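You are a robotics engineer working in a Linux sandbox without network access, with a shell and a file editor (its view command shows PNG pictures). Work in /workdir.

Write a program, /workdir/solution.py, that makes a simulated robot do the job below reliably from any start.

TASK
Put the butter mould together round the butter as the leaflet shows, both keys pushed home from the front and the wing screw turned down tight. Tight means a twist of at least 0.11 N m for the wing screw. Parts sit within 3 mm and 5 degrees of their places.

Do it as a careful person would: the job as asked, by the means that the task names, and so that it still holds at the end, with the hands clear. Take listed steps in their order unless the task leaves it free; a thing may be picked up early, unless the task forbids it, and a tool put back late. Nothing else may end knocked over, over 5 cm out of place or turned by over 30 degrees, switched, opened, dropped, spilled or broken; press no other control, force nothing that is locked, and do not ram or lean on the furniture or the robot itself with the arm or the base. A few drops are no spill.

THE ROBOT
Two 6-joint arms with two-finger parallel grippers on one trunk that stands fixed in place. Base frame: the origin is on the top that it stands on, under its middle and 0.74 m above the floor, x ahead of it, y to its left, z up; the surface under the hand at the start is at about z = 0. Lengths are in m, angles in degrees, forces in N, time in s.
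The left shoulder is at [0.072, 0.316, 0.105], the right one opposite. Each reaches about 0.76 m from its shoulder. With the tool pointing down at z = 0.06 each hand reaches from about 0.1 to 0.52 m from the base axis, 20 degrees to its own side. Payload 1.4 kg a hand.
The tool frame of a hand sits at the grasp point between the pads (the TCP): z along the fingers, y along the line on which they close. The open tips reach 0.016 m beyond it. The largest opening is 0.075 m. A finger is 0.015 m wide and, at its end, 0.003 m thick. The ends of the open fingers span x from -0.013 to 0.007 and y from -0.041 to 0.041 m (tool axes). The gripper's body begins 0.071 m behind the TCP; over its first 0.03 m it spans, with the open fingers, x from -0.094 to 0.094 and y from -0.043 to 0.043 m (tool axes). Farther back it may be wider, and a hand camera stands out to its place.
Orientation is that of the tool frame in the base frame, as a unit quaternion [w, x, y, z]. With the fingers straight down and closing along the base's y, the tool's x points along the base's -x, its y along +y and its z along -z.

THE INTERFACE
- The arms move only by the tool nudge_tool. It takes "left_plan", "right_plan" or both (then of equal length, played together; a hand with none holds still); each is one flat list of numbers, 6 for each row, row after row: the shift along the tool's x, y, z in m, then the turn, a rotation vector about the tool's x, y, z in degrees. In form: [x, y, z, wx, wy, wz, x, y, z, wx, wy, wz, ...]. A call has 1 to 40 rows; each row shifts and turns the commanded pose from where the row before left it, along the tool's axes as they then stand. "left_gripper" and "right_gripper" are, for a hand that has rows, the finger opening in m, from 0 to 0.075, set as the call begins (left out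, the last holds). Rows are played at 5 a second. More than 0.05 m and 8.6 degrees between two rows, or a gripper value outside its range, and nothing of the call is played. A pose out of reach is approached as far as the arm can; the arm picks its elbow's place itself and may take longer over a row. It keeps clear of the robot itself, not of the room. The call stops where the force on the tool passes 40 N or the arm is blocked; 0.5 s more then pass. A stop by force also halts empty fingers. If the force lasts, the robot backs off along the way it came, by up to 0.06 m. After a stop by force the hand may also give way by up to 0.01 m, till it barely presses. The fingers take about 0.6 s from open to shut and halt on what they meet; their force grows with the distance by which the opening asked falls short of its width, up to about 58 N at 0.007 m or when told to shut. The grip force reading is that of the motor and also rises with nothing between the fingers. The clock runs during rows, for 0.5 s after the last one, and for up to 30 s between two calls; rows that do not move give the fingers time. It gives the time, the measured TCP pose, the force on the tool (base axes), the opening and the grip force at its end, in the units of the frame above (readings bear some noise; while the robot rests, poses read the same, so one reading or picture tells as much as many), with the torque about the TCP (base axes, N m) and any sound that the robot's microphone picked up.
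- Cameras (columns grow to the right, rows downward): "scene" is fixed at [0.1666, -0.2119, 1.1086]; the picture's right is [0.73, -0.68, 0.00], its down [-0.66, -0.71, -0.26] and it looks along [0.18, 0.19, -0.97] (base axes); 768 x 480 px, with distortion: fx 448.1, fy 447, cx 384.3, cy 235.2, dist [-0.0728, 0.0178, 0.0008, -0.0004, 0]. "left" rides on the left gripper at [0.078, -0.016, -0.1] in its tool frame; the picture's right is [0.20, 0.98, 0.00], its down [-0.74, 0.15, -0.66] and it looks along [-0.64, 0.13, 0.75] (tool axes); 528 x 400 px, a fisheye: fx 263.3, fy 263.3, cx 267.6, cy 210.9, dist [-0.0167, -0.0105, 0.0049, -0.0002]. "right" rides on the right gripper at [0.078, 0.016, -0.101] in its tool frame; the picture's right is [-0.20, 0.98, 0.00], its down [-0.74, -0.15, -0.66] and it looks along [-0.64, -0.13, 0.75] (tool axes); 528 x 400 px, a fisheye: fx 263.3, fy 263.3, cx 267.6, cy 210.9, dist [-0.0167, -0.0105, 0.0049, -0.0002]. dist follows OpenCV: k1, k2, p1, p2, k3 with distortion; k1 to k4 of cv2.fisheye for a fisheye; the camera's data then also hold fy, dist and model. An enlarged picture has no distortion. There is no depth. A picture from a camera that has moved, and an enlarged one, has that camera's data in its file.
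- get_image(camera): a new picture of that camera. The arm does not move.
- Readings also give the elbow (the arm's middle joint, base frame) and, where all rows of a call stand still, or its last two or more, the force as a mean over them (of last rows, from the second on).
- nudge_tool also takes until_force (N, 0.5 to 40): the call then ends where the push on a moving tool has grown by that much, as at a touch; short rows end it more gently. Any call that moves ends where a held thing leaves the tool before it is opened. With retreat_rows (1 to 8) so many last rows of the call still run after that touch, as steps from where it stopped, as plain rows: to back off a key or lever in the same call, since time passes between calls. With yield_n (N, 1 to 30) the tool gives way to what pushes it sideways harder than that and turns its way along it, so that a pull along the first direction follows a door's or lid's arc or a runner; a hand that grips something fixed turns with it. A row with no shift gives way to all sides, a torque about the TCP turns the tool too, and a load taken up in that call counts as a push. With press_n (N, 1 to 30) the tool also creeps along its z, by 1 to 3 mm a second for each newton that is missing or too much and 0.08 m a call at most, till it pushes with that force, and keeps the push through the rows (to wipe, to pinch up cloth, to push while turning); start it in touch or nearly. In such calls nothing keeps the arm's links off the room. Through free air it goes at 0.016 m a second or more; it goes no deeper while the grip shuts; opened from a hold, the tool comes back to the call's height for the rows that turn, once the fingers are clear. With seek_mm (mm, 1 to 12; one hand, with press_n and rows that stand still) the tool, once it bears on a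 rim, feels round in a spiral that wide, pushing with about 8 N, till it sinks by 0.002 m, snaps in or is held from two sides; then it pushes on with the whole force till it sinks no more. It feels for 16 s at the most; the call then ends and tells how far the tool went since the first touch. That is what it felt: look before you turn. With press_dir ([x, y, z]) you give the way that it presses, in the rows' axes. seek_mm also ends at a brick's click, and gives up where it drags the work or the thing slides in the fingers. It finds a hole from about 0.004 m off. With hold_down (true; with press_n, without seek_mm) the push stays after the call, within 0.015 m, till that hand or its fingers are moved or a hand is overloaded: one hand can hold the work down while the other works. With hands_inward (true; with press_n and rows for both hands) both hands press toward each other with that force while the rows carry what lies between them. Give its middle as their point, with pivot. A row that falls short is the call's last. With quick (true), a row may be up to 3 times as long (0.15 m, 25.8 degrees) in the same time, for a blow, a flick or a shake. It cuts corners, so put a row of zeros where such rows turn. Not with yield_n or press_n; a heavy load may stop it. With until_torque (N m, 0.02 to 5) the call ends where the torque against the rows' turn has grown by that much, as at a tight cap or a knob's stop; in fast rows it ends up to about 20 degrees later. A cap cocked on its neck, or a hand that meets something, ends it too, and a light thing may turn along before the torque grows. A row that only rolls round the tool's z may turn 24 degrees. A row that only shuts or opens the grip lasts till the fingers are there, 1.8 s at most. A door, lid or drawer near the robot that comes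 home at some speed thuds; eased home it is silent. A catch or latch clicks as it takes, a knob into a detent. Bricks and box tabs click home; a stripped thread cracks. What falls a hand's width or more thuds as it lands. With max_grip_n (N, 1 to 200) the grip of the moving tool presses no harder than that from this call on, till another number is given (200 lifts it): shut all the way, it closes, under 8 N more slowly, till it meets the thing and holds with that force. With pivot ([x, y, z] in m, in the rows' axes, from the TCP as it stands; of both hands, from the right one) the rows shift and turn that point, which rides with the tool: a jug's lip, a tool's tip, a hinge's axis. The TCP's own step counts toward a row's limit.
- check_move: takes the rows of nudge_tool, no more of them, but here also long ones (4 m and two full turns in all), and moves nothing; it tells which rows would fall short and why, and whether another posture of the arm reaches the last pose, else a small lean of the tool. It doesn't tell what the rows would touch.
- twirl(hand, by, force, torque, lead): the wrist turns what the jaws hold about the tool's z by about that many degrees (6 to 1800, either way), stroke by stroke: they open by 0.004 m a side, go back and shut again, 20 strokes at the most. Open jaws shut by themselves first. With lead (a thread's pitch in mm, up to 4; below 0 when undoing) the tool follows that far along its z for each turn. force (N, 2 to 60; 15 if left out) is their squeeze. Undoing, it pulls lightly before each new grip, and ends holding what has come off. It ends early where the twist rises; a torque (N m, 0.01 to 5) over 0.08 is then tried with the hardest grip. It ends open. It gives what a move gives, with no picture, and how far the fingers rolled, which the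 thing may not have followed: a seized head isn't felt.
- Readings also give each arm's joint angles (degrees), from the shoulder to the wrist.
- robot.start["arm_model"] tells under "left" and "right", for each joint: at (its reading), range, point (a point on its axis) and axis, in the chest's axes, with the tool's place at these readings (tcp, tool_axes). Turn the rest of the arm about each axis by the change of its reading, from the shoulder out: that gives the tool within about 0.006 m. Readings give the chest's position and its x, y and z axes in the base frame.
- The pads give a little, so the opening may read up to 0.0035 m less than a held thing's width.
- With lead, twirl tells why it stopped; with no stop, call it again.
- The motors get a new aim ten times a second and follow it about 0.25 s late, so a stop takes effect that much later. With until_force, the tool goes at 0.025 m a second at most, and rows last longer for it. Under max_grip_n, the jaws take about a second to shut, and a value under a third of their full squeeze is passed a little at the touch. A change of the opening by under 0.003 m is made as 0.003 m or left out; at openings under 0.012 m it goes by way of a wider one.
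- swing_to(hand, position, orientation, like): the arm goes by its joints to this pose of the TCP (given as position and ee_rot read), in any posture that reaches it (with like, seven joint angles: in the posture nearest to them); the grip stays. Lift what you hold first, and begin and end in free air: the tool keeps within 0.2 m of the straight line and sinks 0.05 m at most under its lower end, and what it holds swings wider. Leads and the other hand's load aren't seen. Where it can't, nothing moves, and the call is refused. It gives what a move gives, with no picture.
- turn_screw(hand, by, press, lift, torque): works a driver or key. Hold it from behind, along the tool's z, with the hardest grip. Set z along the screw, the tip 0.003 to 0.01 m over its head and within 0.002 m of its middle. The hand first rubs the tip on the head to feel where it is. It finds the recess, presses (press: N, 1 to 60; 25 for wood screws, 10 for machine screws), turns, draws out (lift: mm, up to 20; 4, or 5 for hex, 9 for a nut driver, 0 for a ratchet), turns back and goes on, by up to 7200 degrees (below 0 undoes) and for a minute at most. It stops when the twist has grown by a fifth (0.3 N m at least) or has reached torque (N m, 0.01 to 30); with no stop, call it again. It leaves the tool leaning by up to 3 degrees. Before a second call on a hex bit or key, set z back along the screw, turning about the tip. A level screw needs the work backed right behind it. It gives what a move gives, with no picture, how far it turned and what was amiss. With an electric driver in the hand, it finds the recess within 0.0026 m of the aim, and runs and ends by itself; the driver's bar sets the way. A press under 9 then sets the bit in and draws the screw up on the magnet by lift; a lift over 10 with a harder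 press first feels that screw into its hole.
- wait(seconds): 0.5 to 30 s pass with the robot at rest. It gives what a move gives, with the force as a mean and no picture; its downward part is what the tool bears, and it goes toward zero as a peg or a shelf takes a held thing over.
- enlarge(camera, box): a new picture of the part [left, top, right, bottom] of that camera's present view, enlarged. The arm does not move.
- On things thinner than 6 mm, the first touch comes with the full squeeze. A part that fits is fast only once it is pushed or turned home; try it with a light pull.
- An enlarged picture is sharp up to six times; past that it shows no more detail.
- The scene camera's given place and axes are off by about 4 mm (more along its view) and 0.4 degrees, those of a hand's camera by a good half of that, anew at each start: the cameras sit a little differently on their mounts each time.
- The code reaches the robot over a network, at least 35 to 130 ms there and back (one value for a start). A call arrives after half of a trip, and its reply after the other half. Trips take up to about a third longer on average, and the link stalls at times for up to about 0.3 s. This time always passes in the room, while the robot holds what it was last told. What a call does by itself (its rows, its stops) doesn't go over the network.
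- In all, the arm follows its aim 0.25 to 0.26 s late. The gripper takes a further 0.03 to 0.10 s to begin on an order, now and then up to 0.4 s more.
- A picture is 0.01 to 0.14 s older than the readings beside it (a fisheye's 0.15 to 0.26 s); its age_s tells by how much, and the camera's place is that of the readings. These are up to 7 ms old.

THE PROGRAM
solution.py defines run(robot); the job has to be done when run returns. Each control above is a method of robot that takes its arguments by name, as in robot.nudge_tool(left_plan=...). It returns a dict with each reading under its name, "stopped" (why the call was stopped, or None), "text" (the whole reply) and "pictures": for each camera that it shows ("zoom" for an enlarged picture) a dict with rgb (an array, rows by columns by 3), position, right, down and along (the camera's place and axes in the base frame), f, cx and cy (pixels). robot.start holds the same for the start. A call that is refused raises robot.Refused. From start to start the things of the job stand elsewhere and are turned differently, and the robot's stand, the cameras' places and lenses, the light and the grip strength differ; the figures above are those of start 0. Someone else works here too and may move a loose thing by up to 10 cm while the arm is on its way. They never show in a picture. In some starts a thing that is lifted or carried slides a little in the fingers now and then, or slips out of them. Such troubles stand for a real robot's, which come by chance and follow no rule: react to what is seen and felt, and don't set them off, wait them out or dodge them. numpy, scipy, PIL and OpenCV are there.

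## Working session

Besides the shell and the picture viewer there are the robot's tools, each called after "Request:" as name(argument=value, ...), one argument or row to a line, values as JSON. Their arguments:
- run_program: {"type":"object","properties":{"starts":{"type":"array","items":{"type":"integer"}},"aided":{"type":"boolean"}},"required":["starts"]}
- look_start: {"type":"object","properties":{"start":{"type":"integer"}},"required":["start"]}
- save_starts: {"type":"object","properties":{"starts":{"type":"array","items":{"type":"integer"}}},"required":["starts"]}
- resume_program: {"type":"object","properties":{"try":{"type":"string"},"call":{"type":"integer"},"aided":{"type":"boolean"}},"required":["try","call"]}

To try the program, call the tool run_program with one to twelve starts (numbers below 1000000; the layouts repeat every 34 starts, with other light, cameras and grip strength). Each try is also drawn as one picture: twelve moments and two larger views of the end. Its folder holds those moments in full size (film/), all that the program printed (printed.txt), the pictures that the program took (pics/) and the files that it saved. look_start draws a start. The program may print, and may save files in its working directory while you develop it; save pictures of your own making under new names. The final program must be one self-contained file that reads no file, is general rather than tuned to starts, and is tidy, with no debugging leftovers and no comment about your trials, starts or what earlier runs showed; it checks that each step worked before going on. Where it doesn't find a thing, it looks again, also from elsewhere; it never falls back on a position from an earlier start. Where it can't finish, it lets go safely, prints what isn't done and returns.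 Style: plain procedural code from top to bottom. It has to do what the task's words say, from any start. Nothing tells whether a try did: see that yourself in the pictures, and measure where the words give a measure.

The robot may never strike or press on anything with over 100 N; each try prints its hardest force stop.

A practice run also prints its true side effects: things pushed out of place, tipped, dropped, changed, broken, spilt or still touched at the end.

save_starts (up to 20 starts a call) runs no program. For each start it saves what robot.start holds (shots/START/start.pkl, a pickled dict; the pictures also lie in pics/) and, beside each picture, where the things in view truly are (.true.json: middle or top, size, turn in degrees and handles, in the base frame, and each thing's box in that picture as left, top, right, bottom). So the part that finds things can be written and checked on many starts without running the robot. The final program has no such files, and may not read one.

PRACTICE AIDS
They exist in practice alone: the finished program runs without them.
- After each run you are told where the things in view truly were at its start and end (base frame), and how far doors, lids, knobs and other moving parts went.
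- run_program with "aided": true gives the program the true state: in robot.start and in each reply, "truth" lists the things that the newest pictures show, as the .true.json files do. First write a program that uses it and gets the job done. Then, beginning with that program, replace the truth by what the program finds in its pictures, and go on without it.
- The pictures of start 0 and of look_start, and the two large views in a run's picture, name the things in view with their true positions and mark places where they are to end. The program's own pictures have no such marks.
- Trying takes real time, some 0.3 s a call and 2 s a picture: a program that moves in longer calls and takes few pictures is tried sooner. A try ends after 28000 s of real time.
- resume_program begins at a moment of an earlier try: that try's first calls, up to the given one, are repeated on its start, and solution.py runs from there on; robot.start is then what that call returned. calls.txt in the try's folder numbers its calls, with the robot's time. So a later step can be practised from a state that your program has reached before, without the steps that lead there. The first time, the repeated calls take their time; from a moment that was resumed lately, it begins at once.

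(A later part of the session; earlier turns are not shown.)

```bash
cd /workdir; cat s/c_vision.py s/d_find.py
```

```text
# ---------------------------------------------------------------- pictures: lens, colours, edges

COLOURS = {  # log red/green, log green/blue and log brightness, each against the table's: mean and spread
    'table': ((0.0, 0.0, -0.1), (0.07, 0.07, 0.45)),
    'wood': ((0.42, 0.52, 0.25), (0.10, 0.11, 0.40)),
    'walnut': ((0.46, 0.38, -0.50), (0.12, 0.11, 0.30)),
    'butter': ((0.29, 0.70, 0.60), (0.07, 0.11, 0.25)),
    'white': ((0.20, 0.20, 0.55), (0.07, 0.08, 0.25)),
    'robot': ((0.19, 0.17, -0.75), (0.07, 0.07, 0.35)),
}


def lens(view, X):
    """The pixels of points in the camera's frame."""
    if view.get('model') == 'fisheye':
        r = np.hypot(X[..., 0], X[..., 1]) + 1e-9
        angle = np.minimum(np.arctan2(r, X[..., 2]), 1.4)
        scale = angle * np.polyval(np.r_[view['dist'][::-1], 1], angle * angle) / r
        x, y = scale * X[..., 0], scale * X[..., 1]
    else:
        z = np.maximum(X[..., 2], MM)
        x, y = X[..., 0] / z, X[..., 1] / z
        if 'dist' in view:
            k1, k2, p1, p2, k3 = view['dist']
            r2 = np.minimum(x * x + y * y, 2.0)
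            scale = 1 + r2 * (k1 + r2 * (k2 + r2 * k3))
            x, y = x * scale + 2 * p1 * x * y + p2 * (r2 + 2 * x * x), y * scale + p1 * (r2 + 2 * y * y) + 2 * p2 * x * y
    return np.stack([view['f'] * x + view['cx'] - 0.5, view.get('fy', view['f']) * y + view['cy'] - 0.5], -1)


def pixels(view, points):
    return lens(view, apply(inv(view['pose']), points))


def in_picture(view, uv, border=4):
    height, width = view['rgb'].shape[:2]
    ok = (uv[..., 0] > border) & (uv[..., 0] < width - 1 - border) & (uv[..., 1] > border) & (uv[..., 1] < height - 1 - border)
    return ok & (norm(uv - (view['cx'], view['cy'])) < 275 - border) if view.get('model') == 'fisheye' else ok


def lookup(image, uv):
    """The picture's values at these pixels, zero outside it."""
    u, v = (uv[..., 0] + 0.5).astype(int), (uv[..., 1] + 0.5).astype(int)
    height, width = image.shape[:2]
    return image[np.clip(v, 0, height - 1), np.clip(u, 0, width - 1)] * ((u >= 0) & (u < width) & (v >= 0) & (v < height))


def tone(view):
    if 'tone' not in view:
        view['tone'] = cv2.GaussianBlur(np.log(view['rgb'].astype(np.float32) + 14), (0, 0), 0.8)
    return view['tone']


def colours(view):
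    """For each material, how likely each pixel shows it."""
    if 'colours' not in view:
        wide = tone(view.get('whole', view))[::3, ::3].reshape(-1, 3)
        bluish = wide[(wide[:, 2] - wide[:, 0] > 0.15) & (wide[:, 1] > 3.8)]
        red, green, blue = cv2.split(tone(view) - (np.median(bluish, 0) if len(bluish) > 300 else np.float32([4.4, 4.6, 4.8])))
        features = red - green, green - blue, green
        cost = np.array([sum(((f - m) / s)**2 for f, m, s in zip(features, *model)) for model in COLOURS.values()])
        likely = (1 + cost / 4)**-3.5
        view['colours'] = dict(zip(COLOURS, likely / likely.sum(0)))
    return view['colours']


def edge_maps(view, blur):
    """For twelve directions, how near each pixel is to an edge across that direction."""
    if blur not in view:
        smooth = cv2.GaussianBlur(tone(view), (0, 0), 1.0)
        gx, gy = cv2.Sobel(smooth, cv2.CV_32F, 1, 0) / 4, cv2.Sobel(smooth, cv2.CV_32F, 0, 1) / 4
        xx, xy, yy = (cv2.transform(g, np.ones((1, 3))) for g in (gx * gx, gx * gy, gy * gy))
        power, angle = (xx + yy) / (xx + yy + 0.06**2), np.arctan2(2 * xy, xx - yy)
        reach = cv2.getStructuringElement(cv2.MORPH_ELLIPSE, (blur, blur))
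        maps = [cv2.dilate(np.uint8(255 * power * np.exp(4 * np.cos(angle - k * np.pi / 6) - 4)), reach) for k in range(12)]
        view[blur] = np.array([cv2.GaussianBlur(m, (0, 0), 0.5 + blur / 3) for m in maps])
    return view[blur]


def edge_support(view, uv, normals, blur):
    maps = edge_maps(view, blur)
    k = np.round(np.arctan2(normals[:, 1], normals[:, 0]) * 12 / np.pi).astype(int) % 12
    u, v = (uv[..., 0] + 0.5).astype(int), (uv[..., 1] + 0.5).astype(int)
    return maps[k, np.clip(v, 0, maps.shape[1] - 1), np.clip(u, 0, maps.shape[2] - 1)] / 255


def edges_across(view, uv, normals, reach):
    """The places and strengths of the four strongest edges along each normal."""
    s = np.arange(-reach - 2, reach + 3, dtype=np.float32)
    profile = 0
    for aside in (-2, 0, 2):
        xy = np.float32(uv[:, None] + normals[:, None] * s[:, None] + aside * (normals[:, ::-1] * (1, -1))[:, None])
        profile = profile + cv2.remap(tone(view), xy[..., 0], xy[..., 1], cv2.INTER_LINEAR, borderMode=cv2.BORDER_REPLICATE) / 3
    slope = norm(profile[:, 2:] - profile[:, :-2])
    a, b, c = slope[:, :-2], slope[:, 1:-1], slope[:, 2:]
    peaks, places = np.where((b >= a) & (b > c), b, 0), s[2:-2] + 0.5 * (a - c) / np.minimum(a - 2 * b + c, -1e-6)
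    best = np.argsort(-peaks, 1)[:, :4]
    return np.take_along_axis(places, best, 1), np.take_along_axis(peaks, best, 1)


# ---------------------------------------------------------------- fitting the shapes to pictures

def covers(view, scene):
    """All that can hide something in this picture, as prisms with their pose."""
    found = [(SHAPES[thing['kind']]['prisms'], thing['pose']) for thing in scene]
    return found + ([(view['gripper'], view['pose'] @ inv(view['mount']))] if 'gripper' in view else [])


def in_sight(view, points, scene):
    free = in_picture(view, pixels(view, points))
    for prisms, T in covers(view, scene):
        if free.any():
            back = inv(T)
            free[free] = ~hidden(prisms, apply(back, points[free]), apply(back, view['pose'][:3, 3]))
    return free


def outline(view, thing, scene, spacing):
    """The thing's edges as the picture should show them: pixels, normals, and how a twist moves them."""
    body, T, C = SHAPES[thing['kind']], thing['pose'], view['pose']
    to_eye = apply(inv(T), C[:3, 3]) - body['points']
    rim = ((body['n1'] * to_eye).sum(1) > 0) != ((body['n2'] * to_eye).sum(1) > 0)
    middle, across = body['n1'] + body['n2'], np.cross(body['along'], to_eye)
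    facing = unit(np.where(rim[:, None], across * np.sign((across * middle).sum(1))[:, None], middle))
    points = apply(T, body['points'] + body['bevel'][:, None] * (facing - middle / (1 + (body['n1'] * body['n2']).sum(1))[:, None]))
    uv = pixels(view, points)
    tangent = pixels(view, points + 1.5 * MM * body['along'] @ T[:3, :3].T) - uv
    spaced = np.diff(np.floor(np.cumsum(np.minimum(norm(tangent) / spacing, 1))), prepend=0) > 0
    i = np.flatnonzero(spaced & (rim | ~body['smooth']) & in_picture(view, uv))
    i = i[in_sight(view, apply(T, body['points'][i] + 0.2 * MM * body['outward'][i]), scene)]
    points, uv = points[i], uv[i]
    slope = np.stack([pixels(view, points + 1e-5 * e) - uv for e in np.eye(3)], -1) / 1e-5
    return dict(view=view, thing=thing, uv=uv, normals=unit(tangent[i, ::-1] * (-1, 1)), scale=view['f'] / norm(points - C[:3, 3]),
                motion=np.concatenate([slope, np.cross(points[:, None], slope)], -1))


def freedom(T, shifts, turns):
    """Twists, as columns, for shifts (mm) along and turns (degrees) about the axes of T."""
    spread = np.r_[np.multiply(shifts, MM), np.multiply(turns, DEG)]
    R = T[:3, :3]
    return (np.block([[R, skew(T[:3, 3]) @ R], [np.zeros((3, 3)), R]]) * spread)[:, spread > 0]


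def sliding(thing, shifts, turns):
    return freedom(shift(*thing['pose'][:3, 3]), (shifts, shifts, 0), (0, 0, turns))


def together(items, twists):
    return [(item, twists) for item in items]


def fit(views, fitted, scene, doubts, blurs=(), tolerances=(3, 1.5, 0.8, 0.5)):
    """Moves cameras and things till the edges of the fitted things match the pictures.

    Each doubt is a list of (view or thing, twists of one standard deviation), moved by the same unknowns. With blurs a
    random search comes first. Each fitted thing gets a 'match'; the unknowns are returned, doubt by doubt."""
    ends = np.cumsum([doubt[0][1].shape[1] for doubt in doubts])
    items = {id(item): item for item in views + fitted + [item for doubt in doubts for item, _ in doubt]}
    moves = {key: np.zeros((6, ends[-1])) for key in items}
    for doubt, end in zip(doubts, ends):
        for item, twists in doubt:
            moves[id(item)][:, end - twists.shape[1]:end] += twists
    x = np.zeros(ends[-1])
    for tolerance in ([None] if blurs else []) + list(tolerances):
        terms = [outline(view, thing, scene, 5 if tolerance else 9) for view in views for thing in fitted]
        terms = [term for term in terms if len(term['uv']) > 3]
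        for term in terms:
            term['slope'] = term['motion'] @ (moves[id(term['thing'])] - moves[id(term['view'])])
        step = refining_step(terms, x, tolerance) if tolerance or not terms else searching_step(terms, len(x), blurs)
        x += step
        for key, item in items.items():
            item['pose'] = screw_motion(moves[key] @ step) @ item['pose']
    for thing in fitted:
        weights = np.concatenate([term['weight'] for term in terms if term['thing'] is thing] + [np.zeros(5)])
        thing['match'], thing['edges'] = weights.mean(), len(weights) - 5
    return np.split(x, ends[:-1])


def searching_step(terms, unknowns, blurs):
    rng = np.random.default_rng(0)
    slopes = np.concatenate([term['slope'].reshape(-1, unknowns) for term in terms])
    strength, directions = np.linalg.eigh(slopes.T @ slopes / len(slopes))
    tries = rng.normal(size=(900, unknowns)) * (np.arange(900) > 0)[:, None]
    for blur in blurs:
        score = sum(edge_support(t['view'], t['uv'] + np.moveaxis(t['slope'] @ tries.T, 2, 0), t['normals'], blur).sum(1) for t in terms)
        best = tries[np.argsort(0.004 * (tries**2).sum(1) - score / (len(slopes) / 2))[:30]]
        jitter = np.minimum(0.5, 0.25 * blur / np.sqrt(np.abs(strength) + 1e-9))
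        tries = np.repeat(best, 30, 0) + (rng.normal(size=tries.shape) * jitter) @ directions.T
        tries[::30] = best
    return best[0]


def refining_step(terms, x, tolerance):
    for term in terms:
        term['places'], term['powers'] = edges_across(term['view'], term['uv'], term['normals'], int(3 * tolerance + 3))
        term['rate'] = np.einsum('ni,nip->np', term['normals'], term['slope'])
    step = np.zeros(len(x))
    for _ in range(6):
        H, g = np.eye(len(x)), -(x + step)
        for term in terms:
            spread = np.hypot(tolerance, 0.15 * MM * term['scale'])
            misses = term['places'] - (term['rate'] @ step)[:, None]
            good = term['powers']**2 / (term['powers']**2 + 0.06**2) * np.exp(-0.5 * (misses / (1.5 * spread[:, None]))**2)
            term['weight'] = good.max(1)
            weighted = term['rate'].T * term['weight'] / (3 * spread)**2
            H, g = H + weighted @ term['rate'], g + weighted @ misses[np.arange(len(good)), good.argmax(1)]
        step = step + np.linalg.solve(H, g)
    return step


# ---------------------------------------------------------------- finding things on the table

TABLE_AREA = (0.04, 0.74, -0.68, 0.72)
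UPRIGHT = np.eye(4)


def resting(kind, attitude):
    """The pose of a thing that lies on the table in this attitude, with its middle over the origin."""
    corners = apply(attitude, SHAPES[kind]['corners'])
    low, high = corners.min(0), corners.max(0)
    return shift(-(low[0] + high[0]) / 2, -(low[1] + high[1]) / 2, -low[2]) @ attitude


def middle_of(thing):
    body = SHAPES[thing['kind']]
    return apply(thing['pose'], (body['low'] + body['high']) / 2)


def unexplained(view, scene):
    """How much each pixel may show something new: not the robot, and none of the known things."""
    mask = np.ones(view['rgb'].shape[:2], np.float32)
    for thing in scene:
        for pr in SHAPES[thing['kind']]['prisms']:
            cv2.fillConvexPoly(mask, cv2.convexHull(np.int32(np.clip(pixels(view, apply(thing['pose'], pr['corners'])), -5000, 5000) + 0.5)), 0)
    return mask * (1 - colours(view)['robot'])


def colour_evidence(kind, views, scene):
    """For each picture three maps: usable pixels, those of the thing's colour, and those of the ground round it."""
    own, maps = SHAPES[kind]['colour'], []
    for view in views:
        c, usable = colours(view), unexplained(view, scene)
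        like = c[own] + {'wood': 0.6 * c['walnut'], 'walnut': 0.4 * c['wood'], 'butter': 0.2 * c['wood'], 'white': 0.3 * c['wood']}[own]
        maps.append((usable, usable * like, usable * (c['table'] + c['white'] * (own != 'white'))))
    return maps


def colour_score(views, maps, poses, body, ring):
    """How well the colours speak for a thing at each of these poses; a picture that shows otherwise counts against it."""
    score = np.zeros(len(poses))
    for view, (usable, own, ground) in zip(views, maps):
        near = np.flatnonzero(in_picture(view, pixels(view, poses[:, :3, 3]), -20))
        uv = lens(view, np.float32(apply(inv(view['pose']) @ poses[near], np.vstack([body, ring]))))
        on, round_it = uv[:, :len(body)], uv[:, len(body):]
        a, b = lookup(usable, on).mean(1), lookup(usable, round_it).mean(1)
        score[near] += np.minimum(a, b) * (2 * lookup(own, on).mean(1) * lookup(ground, round_it).mean(1) / (a * b + 0.01) - 0.5)
    return score


def candidates(kind, views, scene, attitude, near, count):
    """The places and turns at which the colours speak most for the thing."""
    rest, maps = resting(kind, attitude), colour_evidence(kind, views, scene)
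    corners, body = apply(rest, SHAPES[kind]['corners']), apply(rest, SHAPES[kind]['body'][:30])
    half = corners.max(0)[:2]
    pitch = np.clip(half.min() / 3.5, 4 * MM, 20 * MM)
    ring = np.c_[np.vstack([rect(*(2 * half + 2.5 * pitch)) * (u, v) for u, v in ((1, 1), (1, 0.35), (0.65, 1), (0.2, 1))]), np.zeros(16)]
    x, y = grid(np.arange(*TABLE_AREA[:2], pitch), np.arange(*TABLE_AREA[2:], pitch))
    places = np.c_[x, y, np.full(len(x), body[:, 2].mean())]
    if near is not None:
        places = places[norm(places[:, :2] - near[:2]) < 0.2]
    seen = [[lookup(m, pixels(view, places)) for m in three[:2]] for view, three in zip(views, maps)]
    usable, own = np.sum(seen, 0)
    places = places[np.argsort(0.5 * usable - own)[:min(400, np.sum(own > 0.25 * usable + 0.1))]]
    yaws = np.linspace(-np.pi, np.pi, int(np.clip(5 * half.max() / pitch, 20, 48)), endpoint=False)
    i, yaw = grid(np.arange(len(places)), yaws)
    poses = flat(places[i, 0], places[i, 1], yaw)
    score, found = colour_score(views, maps, poses, body, ring), []
    while len(found) < count and len(score) and score.max() > 0:
        k = score.argmax()
        found.append(dict(kind=kind, pose=poses[k] @ rest, colour=score[k], pitch=pitch, turn=yaws[1] - yaws[0]))
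        score[(norm(poses[:, :2, 3] - poses[k, :2, 3]) < 1.5 * half.min() + pitch) & (np.abs(wrap(yaw - yaw[k])) < 0.6)] = 0
    return found


def clearest(views, thing, scene, count):
    """The pictures that show most of the thing."""
    sizes = np.array([len(outline(view, thing, scene + [thing], 9)['uv']) for view in views])
    return [views[k] for k in np.argsort(-sizes)[:count] if sizes[k] > 5]


def find(kind, views, scene, attitudes=(UPRIGHT,), near=None, count=4, lean=0.0):
    """The thing of this kind that fits the pictures best, beside those of the scene; None if there is none."""
    found = [thing for attitude in attitudes for thing in candidates(kind, views, scene, attitude, near, count)]
    best, top = None, max([thing['colour'] for thing in found], default=0)
    for thing in found:
        chosen = clearest(views, thing, scene, 3) if thing['colour'] > 0.55 * top else []
        if chosen:
            step = thing['pitch'] / MM
            doubt = freedom(shift(*thing['pose'][:3, 3]), (step, step, 4 * lean), (lean, lean, 0.7 * thing['turn'] / DEG))
            fit(chosen, [thing], scene + [thing], [[(thing, doubt)]], (9, 5, 3), (2, 1.2))
            thing['score'] = thing['match'] + 0.25 * thing['colour'] / top
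            if thing['match'] > 0.3 and (best is None or thing['score'] > best['score']):
                best = thing
    return best
```

```bash
cd /workdir; cat s/e_clear.py s/f_arm.py
```

```text
# ---------------------------------------------------------------- keeping clear of things

def row_of(a, b, count, radius):
    return np.c_[np.linspace(a, b, count), np.full(count, radius)] * MM


def gripper_balls(hand, gap):
    """The gripper as balls (x, y, z, radius) in the tool frame."""
    x, y = grid(np.linspace(-85, -2, 6), np.linspace(-34, 34, 5))
    balls = [np.c_[x, y, np.full(30, -78), np.full(30, 11)] * MM, row_of((-44, 0, -110), (-44, 0, -190), 4, 31),
             row_of((0, 0, -113), (70, -15 * SIDE[hand], -113), 5, 10), row_of((86, -18 * SIDE[hand], -108), (92, -18 * SIDE[hand], -114), 2, 17)]
    fin = np.array([(5, 16), (-3, 16), (-13, 2), (-25, -11), (-37, -24), (-50, -37), (-70, -47), (-94, -53), (-94, -68), (-40, -60), (13, -62), (11, -45),
                    (10, -30), (8, -15), (7, 0), (6, 8), (-8, 9), (-19, -4), (-31, -17), (-60, -42), (-82, -50), (-10, -15), (-15, -35)])
    thick = np.interp(fin[:, 1], (-50, -30, -15, 0, 16), (23, 15, 9.5, 6, 3))
    for y in (gap / MM / 2 + 0 * thick, gap / MM / 2 + thick):
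        balls += [np.c_[fin[:, 0], side * y, fin[:, 1], 0 * y] * MM for side in (-1, 1)]
    return np.vstack(balls)


ARM_BALLS = {1: row_of((0, 0, 130), (0, 0, 264), 3, 45), 2: row_of((0, 0, 60), (245, 0, 60), 6, 42),
             3: np.vstack([row_of((0, 0, 0), (74, 0, 0), 3, 42), row_of((74, 0, 45), (74, 0, 70), 2, 31)])}


def walls_of(pr):
    """Six planes (normal, offset) that enclose a prism."""
    loop = pr['loops'][0]
    if len(loop) != 4:
        loop = rect(*(pr['high'] - pr['low'])[:2], at=(pr['high'] + pr['low'])[:2] / 2)
    normals = unit((np.roll(loop, -1, 0) - loop)[:, ::-1] * (1, -1))
    planes = np.vstack([np.c_[normals, np.zeros(4), -(normals * loop).sum(1)], (0, 0, 1, -pr['high'][2]), (0, 0, -1, pr['low'][2])])
    return np.c_[planes[:, :3] @ pr['R'].T, planes[:, 3]]


WALLS = {kind: np.array([walls_of(pr) for pr in body['prisms']]) for kind, body in SHAPES.items()}
FIXTURES = np.array([walls_of(prism(rect(200, 110, at=(-50, 0)), 0, 900))] +
                    [walls_of(prism(rect(*size, at=root[:2] / MM), 0, height)) for root in ROOT.values() for size, height in (((80, 80), 140), ((80, 204), 12))])


def obstacles(scene):
    return np.concatenate([FIXTURES] + [WALLS[thing['kind']] @ inv(thing['pose']) for thing in scene])


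def distance(walls, points):
    """How far each point is, at least, from the nearest obstacle."""
    flat_points = np.float32(points.reshape(-1, 3))
    low, high = flat_points.min(0), flat_points.max(0)
    near = (walls[..., :3] @ (low + high) / 2 - np.abs(walls[..., :3]) @ (high - low) / 2 + walls[..., 3]).max(1) < 0.08
    found = np.full(len(flat_points), 0.08, np.float32)
    for planes in np.float32(walls[near]):
        found = np.minimum(found, (planes[:, :3] @ flat_points.T + planes[:, 3:]).max(0))
    return found.reshape(points.shape[:-1])


def load_balls(kind, grip):
    points = SHAPES[kind]['points']
    points = points[::len(points) // 70 + 1]
    return np.c_[apply(grip, points), np.zeros(len(points))]


def clearance(hand, q, balls, walls, floor=0.0):
    """For each posture, how far the arm and these balls of its tool keep from the obstacles and from this height."""
    frames = links(hand, q)
    points = np.concatenate([apply(frames[6], balls[:, :3])] + [apply(frames[k], b[:, :3]) for k, b in ARM_BALLS.items()], -2)
    radii = np.concatenate([balls[:, 3]] + [b[:, 3] for b in ARM_BALLS.values()])
    spare = np.minimum(distance(walls, points), points[..., 2] - floor) - radii
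    upper_arm = apply(inv(frames[1]), points[..., :len(balls), :])
    upper_arm[..., 2] -= np.clip(upper_arm[..., 2], 0, 0.264)
    return np.minimum(spare.min(-1), (norm(upper_arm) - balls[:, 3]).min(-1) - 0.05)


# ---------------------------------------------------------------- grips, and where the parts belong

def grips_at(points, tilts, yaws):
    """Poses of the tool in a part's frame: from above, turned, tilted about the closing line (plus: camera up)."""
    i, tilt, yaw = grid(np.arange(len(points)), np.array(tilts) * DEG, np.array(yaws) * DEG)
    at = np.array(points)[i] * MM
    return turn('z', yaw) @ shift(at[:, 0], 0, at[:, 1]) @ turn('y', -tilt) @ turn('x', np.pi)


TILTS = (0, 8, -8, 16, -16, 25, -25, 35, -35)
PARTS = {  # width between the fingers, opening, grip force, and the grips
    'pattern': (0.052, 0.070, 30, grips_at([(x, 18) for x in (0, 10, 20, 28)], TILTS, (0, 180))),
    'butter': (0.050, 0.068, 5, grips_at([(x, z) for x in (0, 8, 15) for z in (22, 28)], TILTS, (0, 180))),
    'side': (0.010, 0.026, 40, grips_at([(x, z) for x in (0, 10, 20) for z in (71,)], TILTS, (0, 180))),
    'end': (0.010, 0.026, 40, grips_at([(x, z) for x in (0, 10) for z in (63,)], TILTS, (0, 180))),
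    'press': (0.0258, 0.040, 40, grips_at([(0, 29), (0, 33)], TILTS, (0, 180))),
    'bar': (0.054, 0.072, 200, grips_at([(x, 18) for x in (0, 10, 20)], TILTS, (0, 180))),
    'key': (0.014, 0.036, 40, shift(y=-0.02) @ grips_at([(0, 18.5)], (0, 15, -15, -25, -32, -38), (90, -90))),
    'screw': (0.014, 0.036, 40, grips_at([(0, 48)], TILTS, (0, 180))),
}
STEPS = (  # the leaflet's order: each part's name, kind and place on the base
    ('pattern block', 'pattern', shift(z=0.0319)), ('butter', 'butter', shift(z=0.0439)),
    ('back side', 'side', shift(0, 0.03203, 0.0233)), ('front side', 'side', shift(0, -0.03203, 0.0233)),
    ('first end board', 'end', shift(0.05505, 0, 0.0319) @ turn('z', np.pi / 2)), ('second end board', 'end', shift(-0.05505, 0, 0.0319) @ turn('z', np.pi / 2)),
    ('pressing block', 'press', shift(z=0.0759)), ('bridge bar', 'bar', shift(z=0.1159)),
    ('first key', 'key', shift(0.1, -0.00045, 0.1319)), ('second key', 'key', shift(-0.1, -0.00045, 0.1319)),
    ('wing screw', 'screw', shift(z=0.110)),
)


# ---------------------------------------------------------------- moving an arm

ROBOT = {}
ARMS = {hand: dict(offset=np.zeros(6), sag=np.zeros(6), pull=np.zeros(6), load=None) for hand in SIDE}
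THINGS = []
FRICTION = np.array([0.25, 0.7, 0.6, 0.6, 0.45, 0.45]) * DEG
PARKED = np.array([50, -35, 10, 80, 0, 0]) * DEG


class Trouble(Exception):
    """A step did not go as meant; the caller looks again and tries anew."""


def own_side(hand, q):
    return q * (SIDE[hand], 1, 1, 1, SIDE[hand], SIDE[hand])


def tool_as_read(reply, hand):
    w, x, y, z = reply[hand + '_ee_rot']
    T = shift(*reply[hand + '_position'])
    T[:3, :3] = Rotation.from_quat([x, y, z, w]).as_matrix()
    return T


def camera_as_read(picture):
    T = shift(*picture['position'])
    T[:3, :3] = Rotation.from_matrix(np.c_[picture['right'], picture['down'], picture['along']]).as_matrix()
    return T


def take_readings(reply):
    for hand, arm in ARMS.items():
        arm.update(q=joints_for(hand, tool_as_read(reply, hand)) + arm['offset'], gap=reply[hand + '_finger_gap'])
    return reply


def begin(robot):
    ROBOT['robot'] = robot
    take_readings(robot.start)
    for hand, arm in ARMS.items():
        T = tool_as_read(robot.start, hand)
        mount = inv(T) @ camera_as_read(robot.start['pictures'][hand])
        arm.update(command=T, aim=arm['q'], given_mount=mount, mount=mount)


def tool(hand):
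    return forward(hand, ARMS[hand]['q'])


def room(hand, q):
    """How far a posture is from the ends of the joints' ranges, which hold for the angles as read."""
    return leeway(q - ARMS[hand]['offset'])


def regain(hand):
    """After a stop the commanded pose is unknown: sets it to where the arm is."""
    arm = ARMS[hand]
    T = forward(hand, np.clip(arm['q'] - arm['offset'], LOW + 0.3 * DEG, HIGH - 0.3 * DEG))
    x, y, z, w = Rotation.from_matrix(T[:3, :3]).as_quat()
    try:
        take_readings(ROBOT['robot'].swing_to(hand=hand, position=T[:3, 3].tolist(), orientation=[float(w), float(x), float(y), float(z)]))
    except ROBOT['robot'].Refused:
        pass
    arm.update(command=T, aim=joints_for(hand, T) + arm['offset'], sag=np.zeros(6), pull=np.zeros(6))


def play(hand, path, opening=None, **options):
    """Sends the arm through these postures, a row each, leading every joint by its friction."""
    arm, rows = ARMS[hand], []
    for q in path:
        arm['pull'] = np.clip(arm['pull'] + (q - arm['aim']) / (0.1 * DEG), -1, 1)
        T = forward(hand, np.clip(q - arm['offset'] + arm['sag'] + arm['pull'] * FRICTION, LOW + 0.3 * DEG, HIGH - 0.3 * DEG))
        step = step_of(inv(arm['command']) @ T)
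        for left in range(int(max(norm(step[:3]) / 0.049, norm(step[3:]) / (8.5 * DEG))) + 1, 0, -1):
            step = step_of(inv(arm['command']) @ T) / left
            arm['command'] = arm['command'] @ shift(*step[:3]) @ screw_motion(np.r_[0, 0, 0, step[3:]])
            rows.append(np.r_[step[:3], step[3:] / DEG])
        arm['aim'] = q
    if opening is not None:
        options[hand + '_gripper'] = float(opening)
    for first in range(0, len(rows), 40):
        reply = take_readings(ROBOT['robot'].nudge_tool(**{hand + '_plan': np.ravel(rows[first:first + 40]).tolist()}, **options))
        fault = reply['stopped'] or next((key for key in reply if 'out of reach' in key), None)
        if fault:
            regain(hand)
            raise Trouble(f'the {hand} arm stopped: {fault}')
    return reply


def paced(hand, postures, speed=0.2):
    """Rows along the joint path through these postures, at about this speed of the tool (m/s)."""
    dense = np.vstack([np.linspace(a, b, 20, endpoint=False) for a, b in zip(postures, postures[1:])] + [postures[-1]])
    T = forward(hand, dense)
    steps = inv(T[:-1]) @ T[1:]
    length = np.r_[0, np.cumsum(np.maximum(norm(steps[:, :3, 3]), 0.33 * Rotation.from_matrix(steps[:, :3, :3]).magnitude()) + 1e-9)]
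    at = np.linspace(0, length[-1], int(length[-1] / (0.2 * speed)) + 2)[1:]
    return list(np.array([np.interp(at, length, joint) for joint in dense.T]).T)


def upright_enough(hand, T):
    """The postures for these poses, with the tool leaning outward where the wrist cannot bend far enough."""
    for _ in range(6):
        q = joints_for(hand, T)
        excess = np.nan_to_num(np.maximum(q[..., 3] - ARMS[hand]['offset'][3] - HIGH[3] + 2.5 * DEG, 0))
        about = shift(T[..., 0, 3], T[..., 1, 3], T[..., 2, 3]) @ turn('z', np.nan_to_num(q[..., 0]))
        T = about @ turn('y', -0.8 * excess) @ inv(about) @ T
    return joints_for(hand, T)


def straight(hand, T, shifts, count=6):
    """The postures on the straight way from a pose of the tool to the same pose shifted."""
    return upright_enough(hand, shift(*np.outer(shifts, np.linspace(0, 1, count))) @ T)


def easing(hand, q, away):
    """The last rows into a posture: every joint comes the same way each time, so it stops alike each time."""
    T = forward(hand, q)
    twists = joint_twists(hand, q)
    sideways = np.sign((twists[:3] - skew(T[:3, 3]) @ twists[3:]).T @ away + 1e-3)
    rates = (upright_enough(hand, shift(*unit(away) * 0.004) @ T) - upright_enough(hand, T)) / DEG
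    back = np.where(np.abs(np.nan_to_num(rates)) > 0.15, np.sign(rates), sideways) * (0.6, 0.6, 1, 1, 0.7, 0.7)
    return [q + back * share * DEG for share in (1, 1, 0.65, 0.35, 0.15, 0.05, 0)]


def arrive(hand, q, away, way=(), opening=None):
    """Goes along the way and eases into the posture; what the joints then fall short is made up next time."""
    last = easing(hand, q, np.array(away, float))
    play(hand, paced(hand, [ARMS[hand]['aim'], *way, last[0]]) + last[1:], opening)
    ARMS[hand]['sag'] = np.clip(ARMS[hand]['sag'] + 0.8 * (q - ARMS[hand]['q']), -2 * DEG, 2 * DEG)


def set_fingers(hand, opening, force=200):
    play(hand, [ARMS[hand]['aim']], opening, max_grip_n=force)


def balls_of(hand, gap=None):
    arm = ARMS[hand]
    balls = gripper_balls(hand, arm['gap'] if gap is None else gap)
    return np.vstack([balls, load_balls(arm['load']['kind'], arm['grip'])]) if arm['load'] else balls


def standing(*but):
    """The things that are in no hand, without these."""
    skipped = [id(thing) for thing in but] + [id(arm['load']) for arm in ARMS.values()]
    return [thing for thing in THINGS if id(thing) not in skipped]


def route(hand, goal, gap=None):
    """Postures between the present one and the goal that keep the arm and its load clear."""
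    start, balls, walls, rng = ARMS[hand]['aim'], balls_of(hand, gap), obstacles(standing()), np.random.default_rng(1)
    ends = np.array([start, goal])
    at_ends, places = clearance(hand, ends, balls, walls), forward(hand, ends)[:, :3, 3]
    lifts = np.array([0, -0.6, -1, 0.3, 0, 0]) * rng.uniform(0, 40 * DEG, (240, 2, 1))
    scatter = rng.normal(size=(240, 2, 6)) * np.linspace(0, 25 * DEG, 240)[:, None, None] * (0.6, 0.8, 0.8, 1, 1, 1)
    vias = np.clip(ends + lifts + scatter, LOW + 6 * DEG, HIGH - 4 * DEG)
    ways = [ends] + sorted((np.vstack([start, via, goal]) for via in vias), key=lambda way: np.abs(np.diff(way, axis=0)).max(1).sum())
    for margin in (0.03, 0.012):
        for way in ways:
            q = np.array(paced(hand, way, 0.07))
            frames = links(hand, q)
            need = np.minimum(margin, (at_ends - 2 * MM + 6 * margin * norm(frames[6][:, None, :3, 3] - places)).min(1))
            if norm(frames[4][:, :2, 3] - ROOT[hand][:2]).min() > 0.07 and all(np.all(clearance(hand, q[k::3], balls, walls) > need[k::3]) for k in range(min(3, len(q)))):
                return list(way[1:-1])
    raise Trouble(f'no clear way for the {hand} arm')


def travel(hand, q, away=None, opening=None):
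    """Takes the arm to a posture by a clear way; with away, it eases in from that side."""
    way = route(hand, q, None if opening is None else max(opening, ARMS[hand]['gap']))
    ARMS[hand]['sag'] = np.zeros(6)
    if away is None:
        play(hand, paced(hand, [ARMS[hand]['aim'], *way, q]), opening)
    else:
        arrive(hand, q, away, way, opening)


def park(hand):
    if np.abs(ARMS[hand]['aim'] - own_side(hand, PARKED)).max() > 10 * DEG:
        travel(hand, own_side(hand, PARKED))
```

```bash
cd /workdir; cat s/g_survey.py s/z_log.py; cat w/ut.py w/dv.py w/t11.py
```

```text
# ---------------------------------------------------------------- surveying the table, and learning how far the readings are off

SURVEY = np.array([(20, -20, 5, 80, -20, 95), (-25, -20, -5, 84, 0, 0), (-5, 5, -10, 75, 30, -90), (20, -10, -5, 82, 5, -105)]) * DEG
OFFSET_SPREAD = np.array([2, 1, 1, 1.5, 3.5, 3.5]) * DEG
LYING_SCREW = turn('x', 105 * DEG)


def picture(hand):
    arm = ARMS[hand]
    view = dict(ROBOT['robot'].get_image(camera=hand)['pictures'][hand])
    arm['q'] = joints_for(hand, camera_as_read(view) @ inv(arm['given_mount'])) + arm['offset']
    return dict(view, hand=hand, read=arm['q'] - arm['offset'], mount=arm['mount'], pose=tool(hand) @ arm['mount'], gripper=gripper_prisms(arm['gap']))


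def enlarged(view, points):
    """A sharper picture of the part of this one that holds these points."""
    uv = np.clip(pixels(view, points), 30, np.array(view['rgb'].shape[1::-1]) - 30)
    box = np.r_[uv.min(0) - 25, uv.max(0) + 25].astype(int).tolist()
    zoom = ROBOT['robot'].enlarge(camera=view['hand'], box=box)['pictures']['zoom']
    turned = camera_as_read(view)[:3, :3].T @ camera_as_read(zoom)[:3, :3]
    return dict(zoom, whole=view, **{key: view[key] for key in ('hand', 'read', 'mount', 'pose', 'gripper')})


def wobble(view, size=1.0):
    """How far a hand's camera may be from where the corrected readings put it."""
    return freedom(view['pose'] @ shift(z=-0.05), [1.5 * size] * 3, [0.5 * size] * 3)


def survey_pictures(hands):
    views = []
    for hand in hands:
        park(OTHER[hand])
        for q in own_side(hand, SURVEY):
            travel(hand, q, opening=None if ARMS[hand]['load'] else 0.075)
            views.append(picture(hand))
    return views


def set_offsets(views, offsets):
    for hand, arm in ARMS.items():
        change = offsets[hand] - arm['offset']
        arm.update(offset=offsets[hand], q=arm['q'] + change, aim=arm['aim'] + change)
    for view in views:
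        view.update(mount=ARMS[view['hand']]['mount'], pose=forward(view['hand'], view['read'] + offsets[view['hand']]) @ ARMS[view['hand']]['mount'])


def rough_offsets(views):
    """The joints' offsets that make the sightings of the larger things agree from picture to picture."""
    kinds, sightings = ('base', 'full rack', 'bar', 'butter', 'pattern', 'press'), []
    for view in views:
        scene = []
        for k, kind in enumerate(kinds):
            thing = find(kind, [view], scene, count=3, lean=3.0)
            if thing and thing['match'] > 0.72 and thing['colour'] > 0.45:
                scene.append(thing)
                sightings.append((view, k, apply(inv(view['pose']), middle_of(thing)), middle_of(thing)))
    heights = [SHAPES[kind]['high'][2] / 2 for kind in kinds]
    places = [np.median([at[:2] for _, j, _, at in sightings if j == k] or [(0.3, 0)], 0) for k in range(len(kinds))]

    def misses(x):
        offsets, out = dict(zip(SIDE, x[:12].reshape(2, 6) * OFFSET_SPREAD)), [0.7 * x[:12], 0.1 * x[12:]]
        for view, k, seen, _ in sightings:
            eye = forward(view['hand'], view['read'] + offsets[view['hand']]) @ view['mount']
            expected = apply(inv(eye), np.r_[places[k] + 0.01 * x[12 + 2 * k:14 + 2 * k], heights[k]])
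            out += [(unit(expected) - unit(seen)) / (0.8 * DEG), [np.log(norm(expected) / norm(seen)) / 0.04]]
        return np.concatenate(out)

    x = least_squares(misses, np.zeros(12 + 2 * len(kinds)), loss='soft_l1', max_nfev=25).x
    return dict(zip(SIDE, x[:12].reshape(2, 6) * OFFSET_SPREAD))


def adjust(views, scene):
    """Fits the joints' offsets and the things' places to all the pictures at once."""
    joints = [[(view, joint_twists(hand, view['read'] + ARMS[hand]['offset']) * OFFSET_SPREAD / 2.5) for view in views if view['hand'] == hand] for hand in SIDE]
    doubts = joints + [[(view, wobble(view))] for view in views] + [[(thing, sliding(thing, 10, 4))] for thing in scene]
    x = fit(views, [thing for thing in scene if thing['kind'] != 'leaflet'], scene, doubts, tolerances=(5, 3, 1.5, 0.8))
    fitted = [view['pose'] for view in views]
    set_offsets(views, {hand: ARMS[hand]['offset'] + change * OFFSET_SPREAD / 2.5 for hand, change in zip(SIDE, x)})
    for view, pose in zip(views, fitted):
        view['pose'] = pose


def lettering(views, base):
    """How much darker the base's top is where FRONT should stand than at the opposite edge."""
    x, y = grid(np.linspace(-44, 44, 45), np.linspace(-65, -57, 5))
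    points, middle, contrast = np.c_[x, y, np.full(len(x), 31.9)] * MM, np.abs(x) < 21, []
    for side in (1, -1):
        at = apply(base['pose'], points * (side, side, 1))
        seen = [lookup(tone(view)[..., 1], pixels(view, at)) for view in views if in_sight(view, at + (0, 0, MM), standing()).mean() > 0.95]
        contrast.append(np.mean([light[~middle].mean() - light[middle].mean() for light in seen]) if seen else 0.04)
    return contrast[0] - contrast[1]


def survey(views):
    """Finds every thing in the survey's pictures."""
    set_offsets(views, rough_offsets(views))
    scene = []
    for kinds in (('base', 'full rack', 'bar', 'butter', 'pattern', 'press'), ('slab', 'leaflet', 'key', 'key')):
        for kind in kinds:
            thing = find(kind, views, scene, [shift()])
            if thing and thing['match'] > 0.5:
                scene.append(thing)
        if 'base' in kinds:
            adjust(views, scene)
    return scene


# dev only: records every call for offline replay
import pickle as _pickle, time as _time, traceback as _tb
class _Logged:
    def __init__(self, robot):
        self._robot, self.start, self.Refused, self.log = robot, robot.start, robot.Refused, [('start', {}, self._pack(robot.start), 0)]
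        self.t0 = _time.time()
    def _pack(self, r):
        r = dict(r)
        r['pictures'] = {k: dict(v, rgb=cv2.imencode('.png', v['rgb'])[1]) for k, v in (r.get('pictures') or {}).items()}
        return r
    def __getattr__(self, name):
        def call(**kw):
            try:
                r = getattr(self._robot, name)(**kw)
            except self.Refused as e:
                self.log.append((name, kw, str(e), _time.time() - self.t0)); raise
            self.log.append((name, kw, self._pack(r), _time.time() - self.t0))
            return r
        return call
_run = run
def run(robot):
    np.set_printoptions(precision=2, suppress=True, linewidth=200)
    r = _Logged(robot)
    try:
        _run(r)
    finally:
        _pickle.dump(r.log, open('log.pkl', 'wb'))
        print('calls', len(r.log), 'real s', round(_time.time() - r.t0), 'cpu', round(_time.process_time()), 'clock', _time.strftime('%H:%M:%S'))
import pickle, cv2, numpy as np
def sheet(ims, path, cols=4, size=None, labels=None, gain=1.0):
    if size: ims=[cv2.resize(im,(size,int(round(size*im.shape[0]/im.shape[1]))),interpolation=cv2.INTER_AREA) for im in ims]
    h=max(i.shape[0] for i in ims); w=max(i.shape[1] for i in ims)
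    W=np.zeros((h*((len(ims)+cols-1)//cols),w*min(cols,len(ims)),3),np.uint8)
    for k,im in enumerate(ims):
        im=np.ascontiguousarray(np.clip(im*gain,0,255).astype(np.uint8))
        if labels: cv2.putText(im,str(labels[k]),(3,16),0,0.55,(255,255,0),1,cv2.LINE_AA)
        W[k//cols*h:k//cols*h+im.shape[0],k%cols*w:k%cols*w+im.shape[1]]=im
    cv2.imwrite(path,W[...,::-1])
def load(run):
    log=pickle.load(open(f'/workdir/runs/{run}/log.pkl','rb'))
    for n,kw,r,t in log:
        if isinstance(r,dict):
            for c in r['pictures'].values(): c['rgb']=cv2.imdecode(c['rgb'],1)
    return log
# dev drawing helpers
def overlay(view, things, scene=None, scale=1, gain=1.2):
    im = cv2.resize(np.clip(view['rgb'] * gain, 0, 255).astype(np.uint8), None, fx=scale, fy=scale, interpolation=cv2.INTER_CUBIC)
    for t in things:
        o = outline(view, t, things if scene is None else scene, 3)
        for p in (o['uv'] + 0.5) * scale - 0.5:
            cv2.circle(im, (int(p[0] * 16), int(p[1] * 16)), 9, (0, 255, 0), -1, cv2.LINE_AA, 4)
    return im
PAL = np.array([(0, 0, 255), (255, 150, 0), (200, 0, 0), (255, 255, 0), (255, 255, 255), (0, 0, 0)])
def classes(view): return np.uint8(np.tensordot(np.array(list(colours(view).values())), PAL, (0, 0)))
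import json
NAMES = {'mould base': 'base', 'pattern block': 'pattern', 'block of butter': 'butter', 'pressing block': 'press', 'long side': 'side', 'end board': 'end', 'wooden key': 'key', 'bridge bar': 'bar', 'wing screw': 'screw', 'drying block': 'rack', 'butter slab': 'slab', 'leaflet': 'leaflet'}
def truth(i):
    T = {}
    for c in ('scene', 'left', 'right'):
        for t in json.load(open(f'/workdir/shots/{i % 34}/pics/000_{c}.true.json'))['things']:
            T[(t['name'], tuple(t['centre']))] = dict(kind=NAMES[t['name']], pose=shift(z=t['foot_top_z'][0]) @ flat(*t['centre'][:2], t['yaw'] * DEG), tilt=t['tilt'], centre=t['centre'])
    return list(T.values())
import time,sys,glob
for f in sorted(glob.glob('s/[a-g]_*.py'))+['w/ut.py','w/dv.py']: exec(open(f).read())
np.set_printoptions(precision=2, suppress=True, linewidth=200)
src=open('w/t8.py').read(); exec(src[src.index('def err'):src.index('if sys.argv')])
class Rep:
    Refused=KeyError
    def __init__(s,log): s.log=log; s.start=log[0][2]
for i in (0,4,10,23):
    log=load(f'009_start{i}'); R=Rep(log); THINGS.clear()
    for a in ARMS.values(): a['offset']=np.zeros(6)
    begin(R); V=[]
    for n,kw,r,t in log[1:]:
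        if n=='nudge_tool': take_readings(r)
        elif kw['camera']!='scene': R.get_image=lambda camera:r; V.append(picture(kw['camera']))
    t0=time.time(); o=rough_offsets(V); print(i,'rough',o['left']/DEG,o['right']/DEG,time.time()-t0); t0=time.time()
    scene=survey(V); THINGS[:]=scene; tr=truth(i)
    print('  ',ARMS['left']['offset']/DEG,ARMS['right']['offset']/DEG,time.time()-t0)
    print('  ',' | '.join(t['kind'][:4]+' '+err(t,tr) for t in scene))
    print('   front',lettering(V,scene[0]),wrap(yaw_of(scene[0]['pose'])-yaw_of([u for u in tr if u['kind']=='base'][0]['pose']))/DEG)
```

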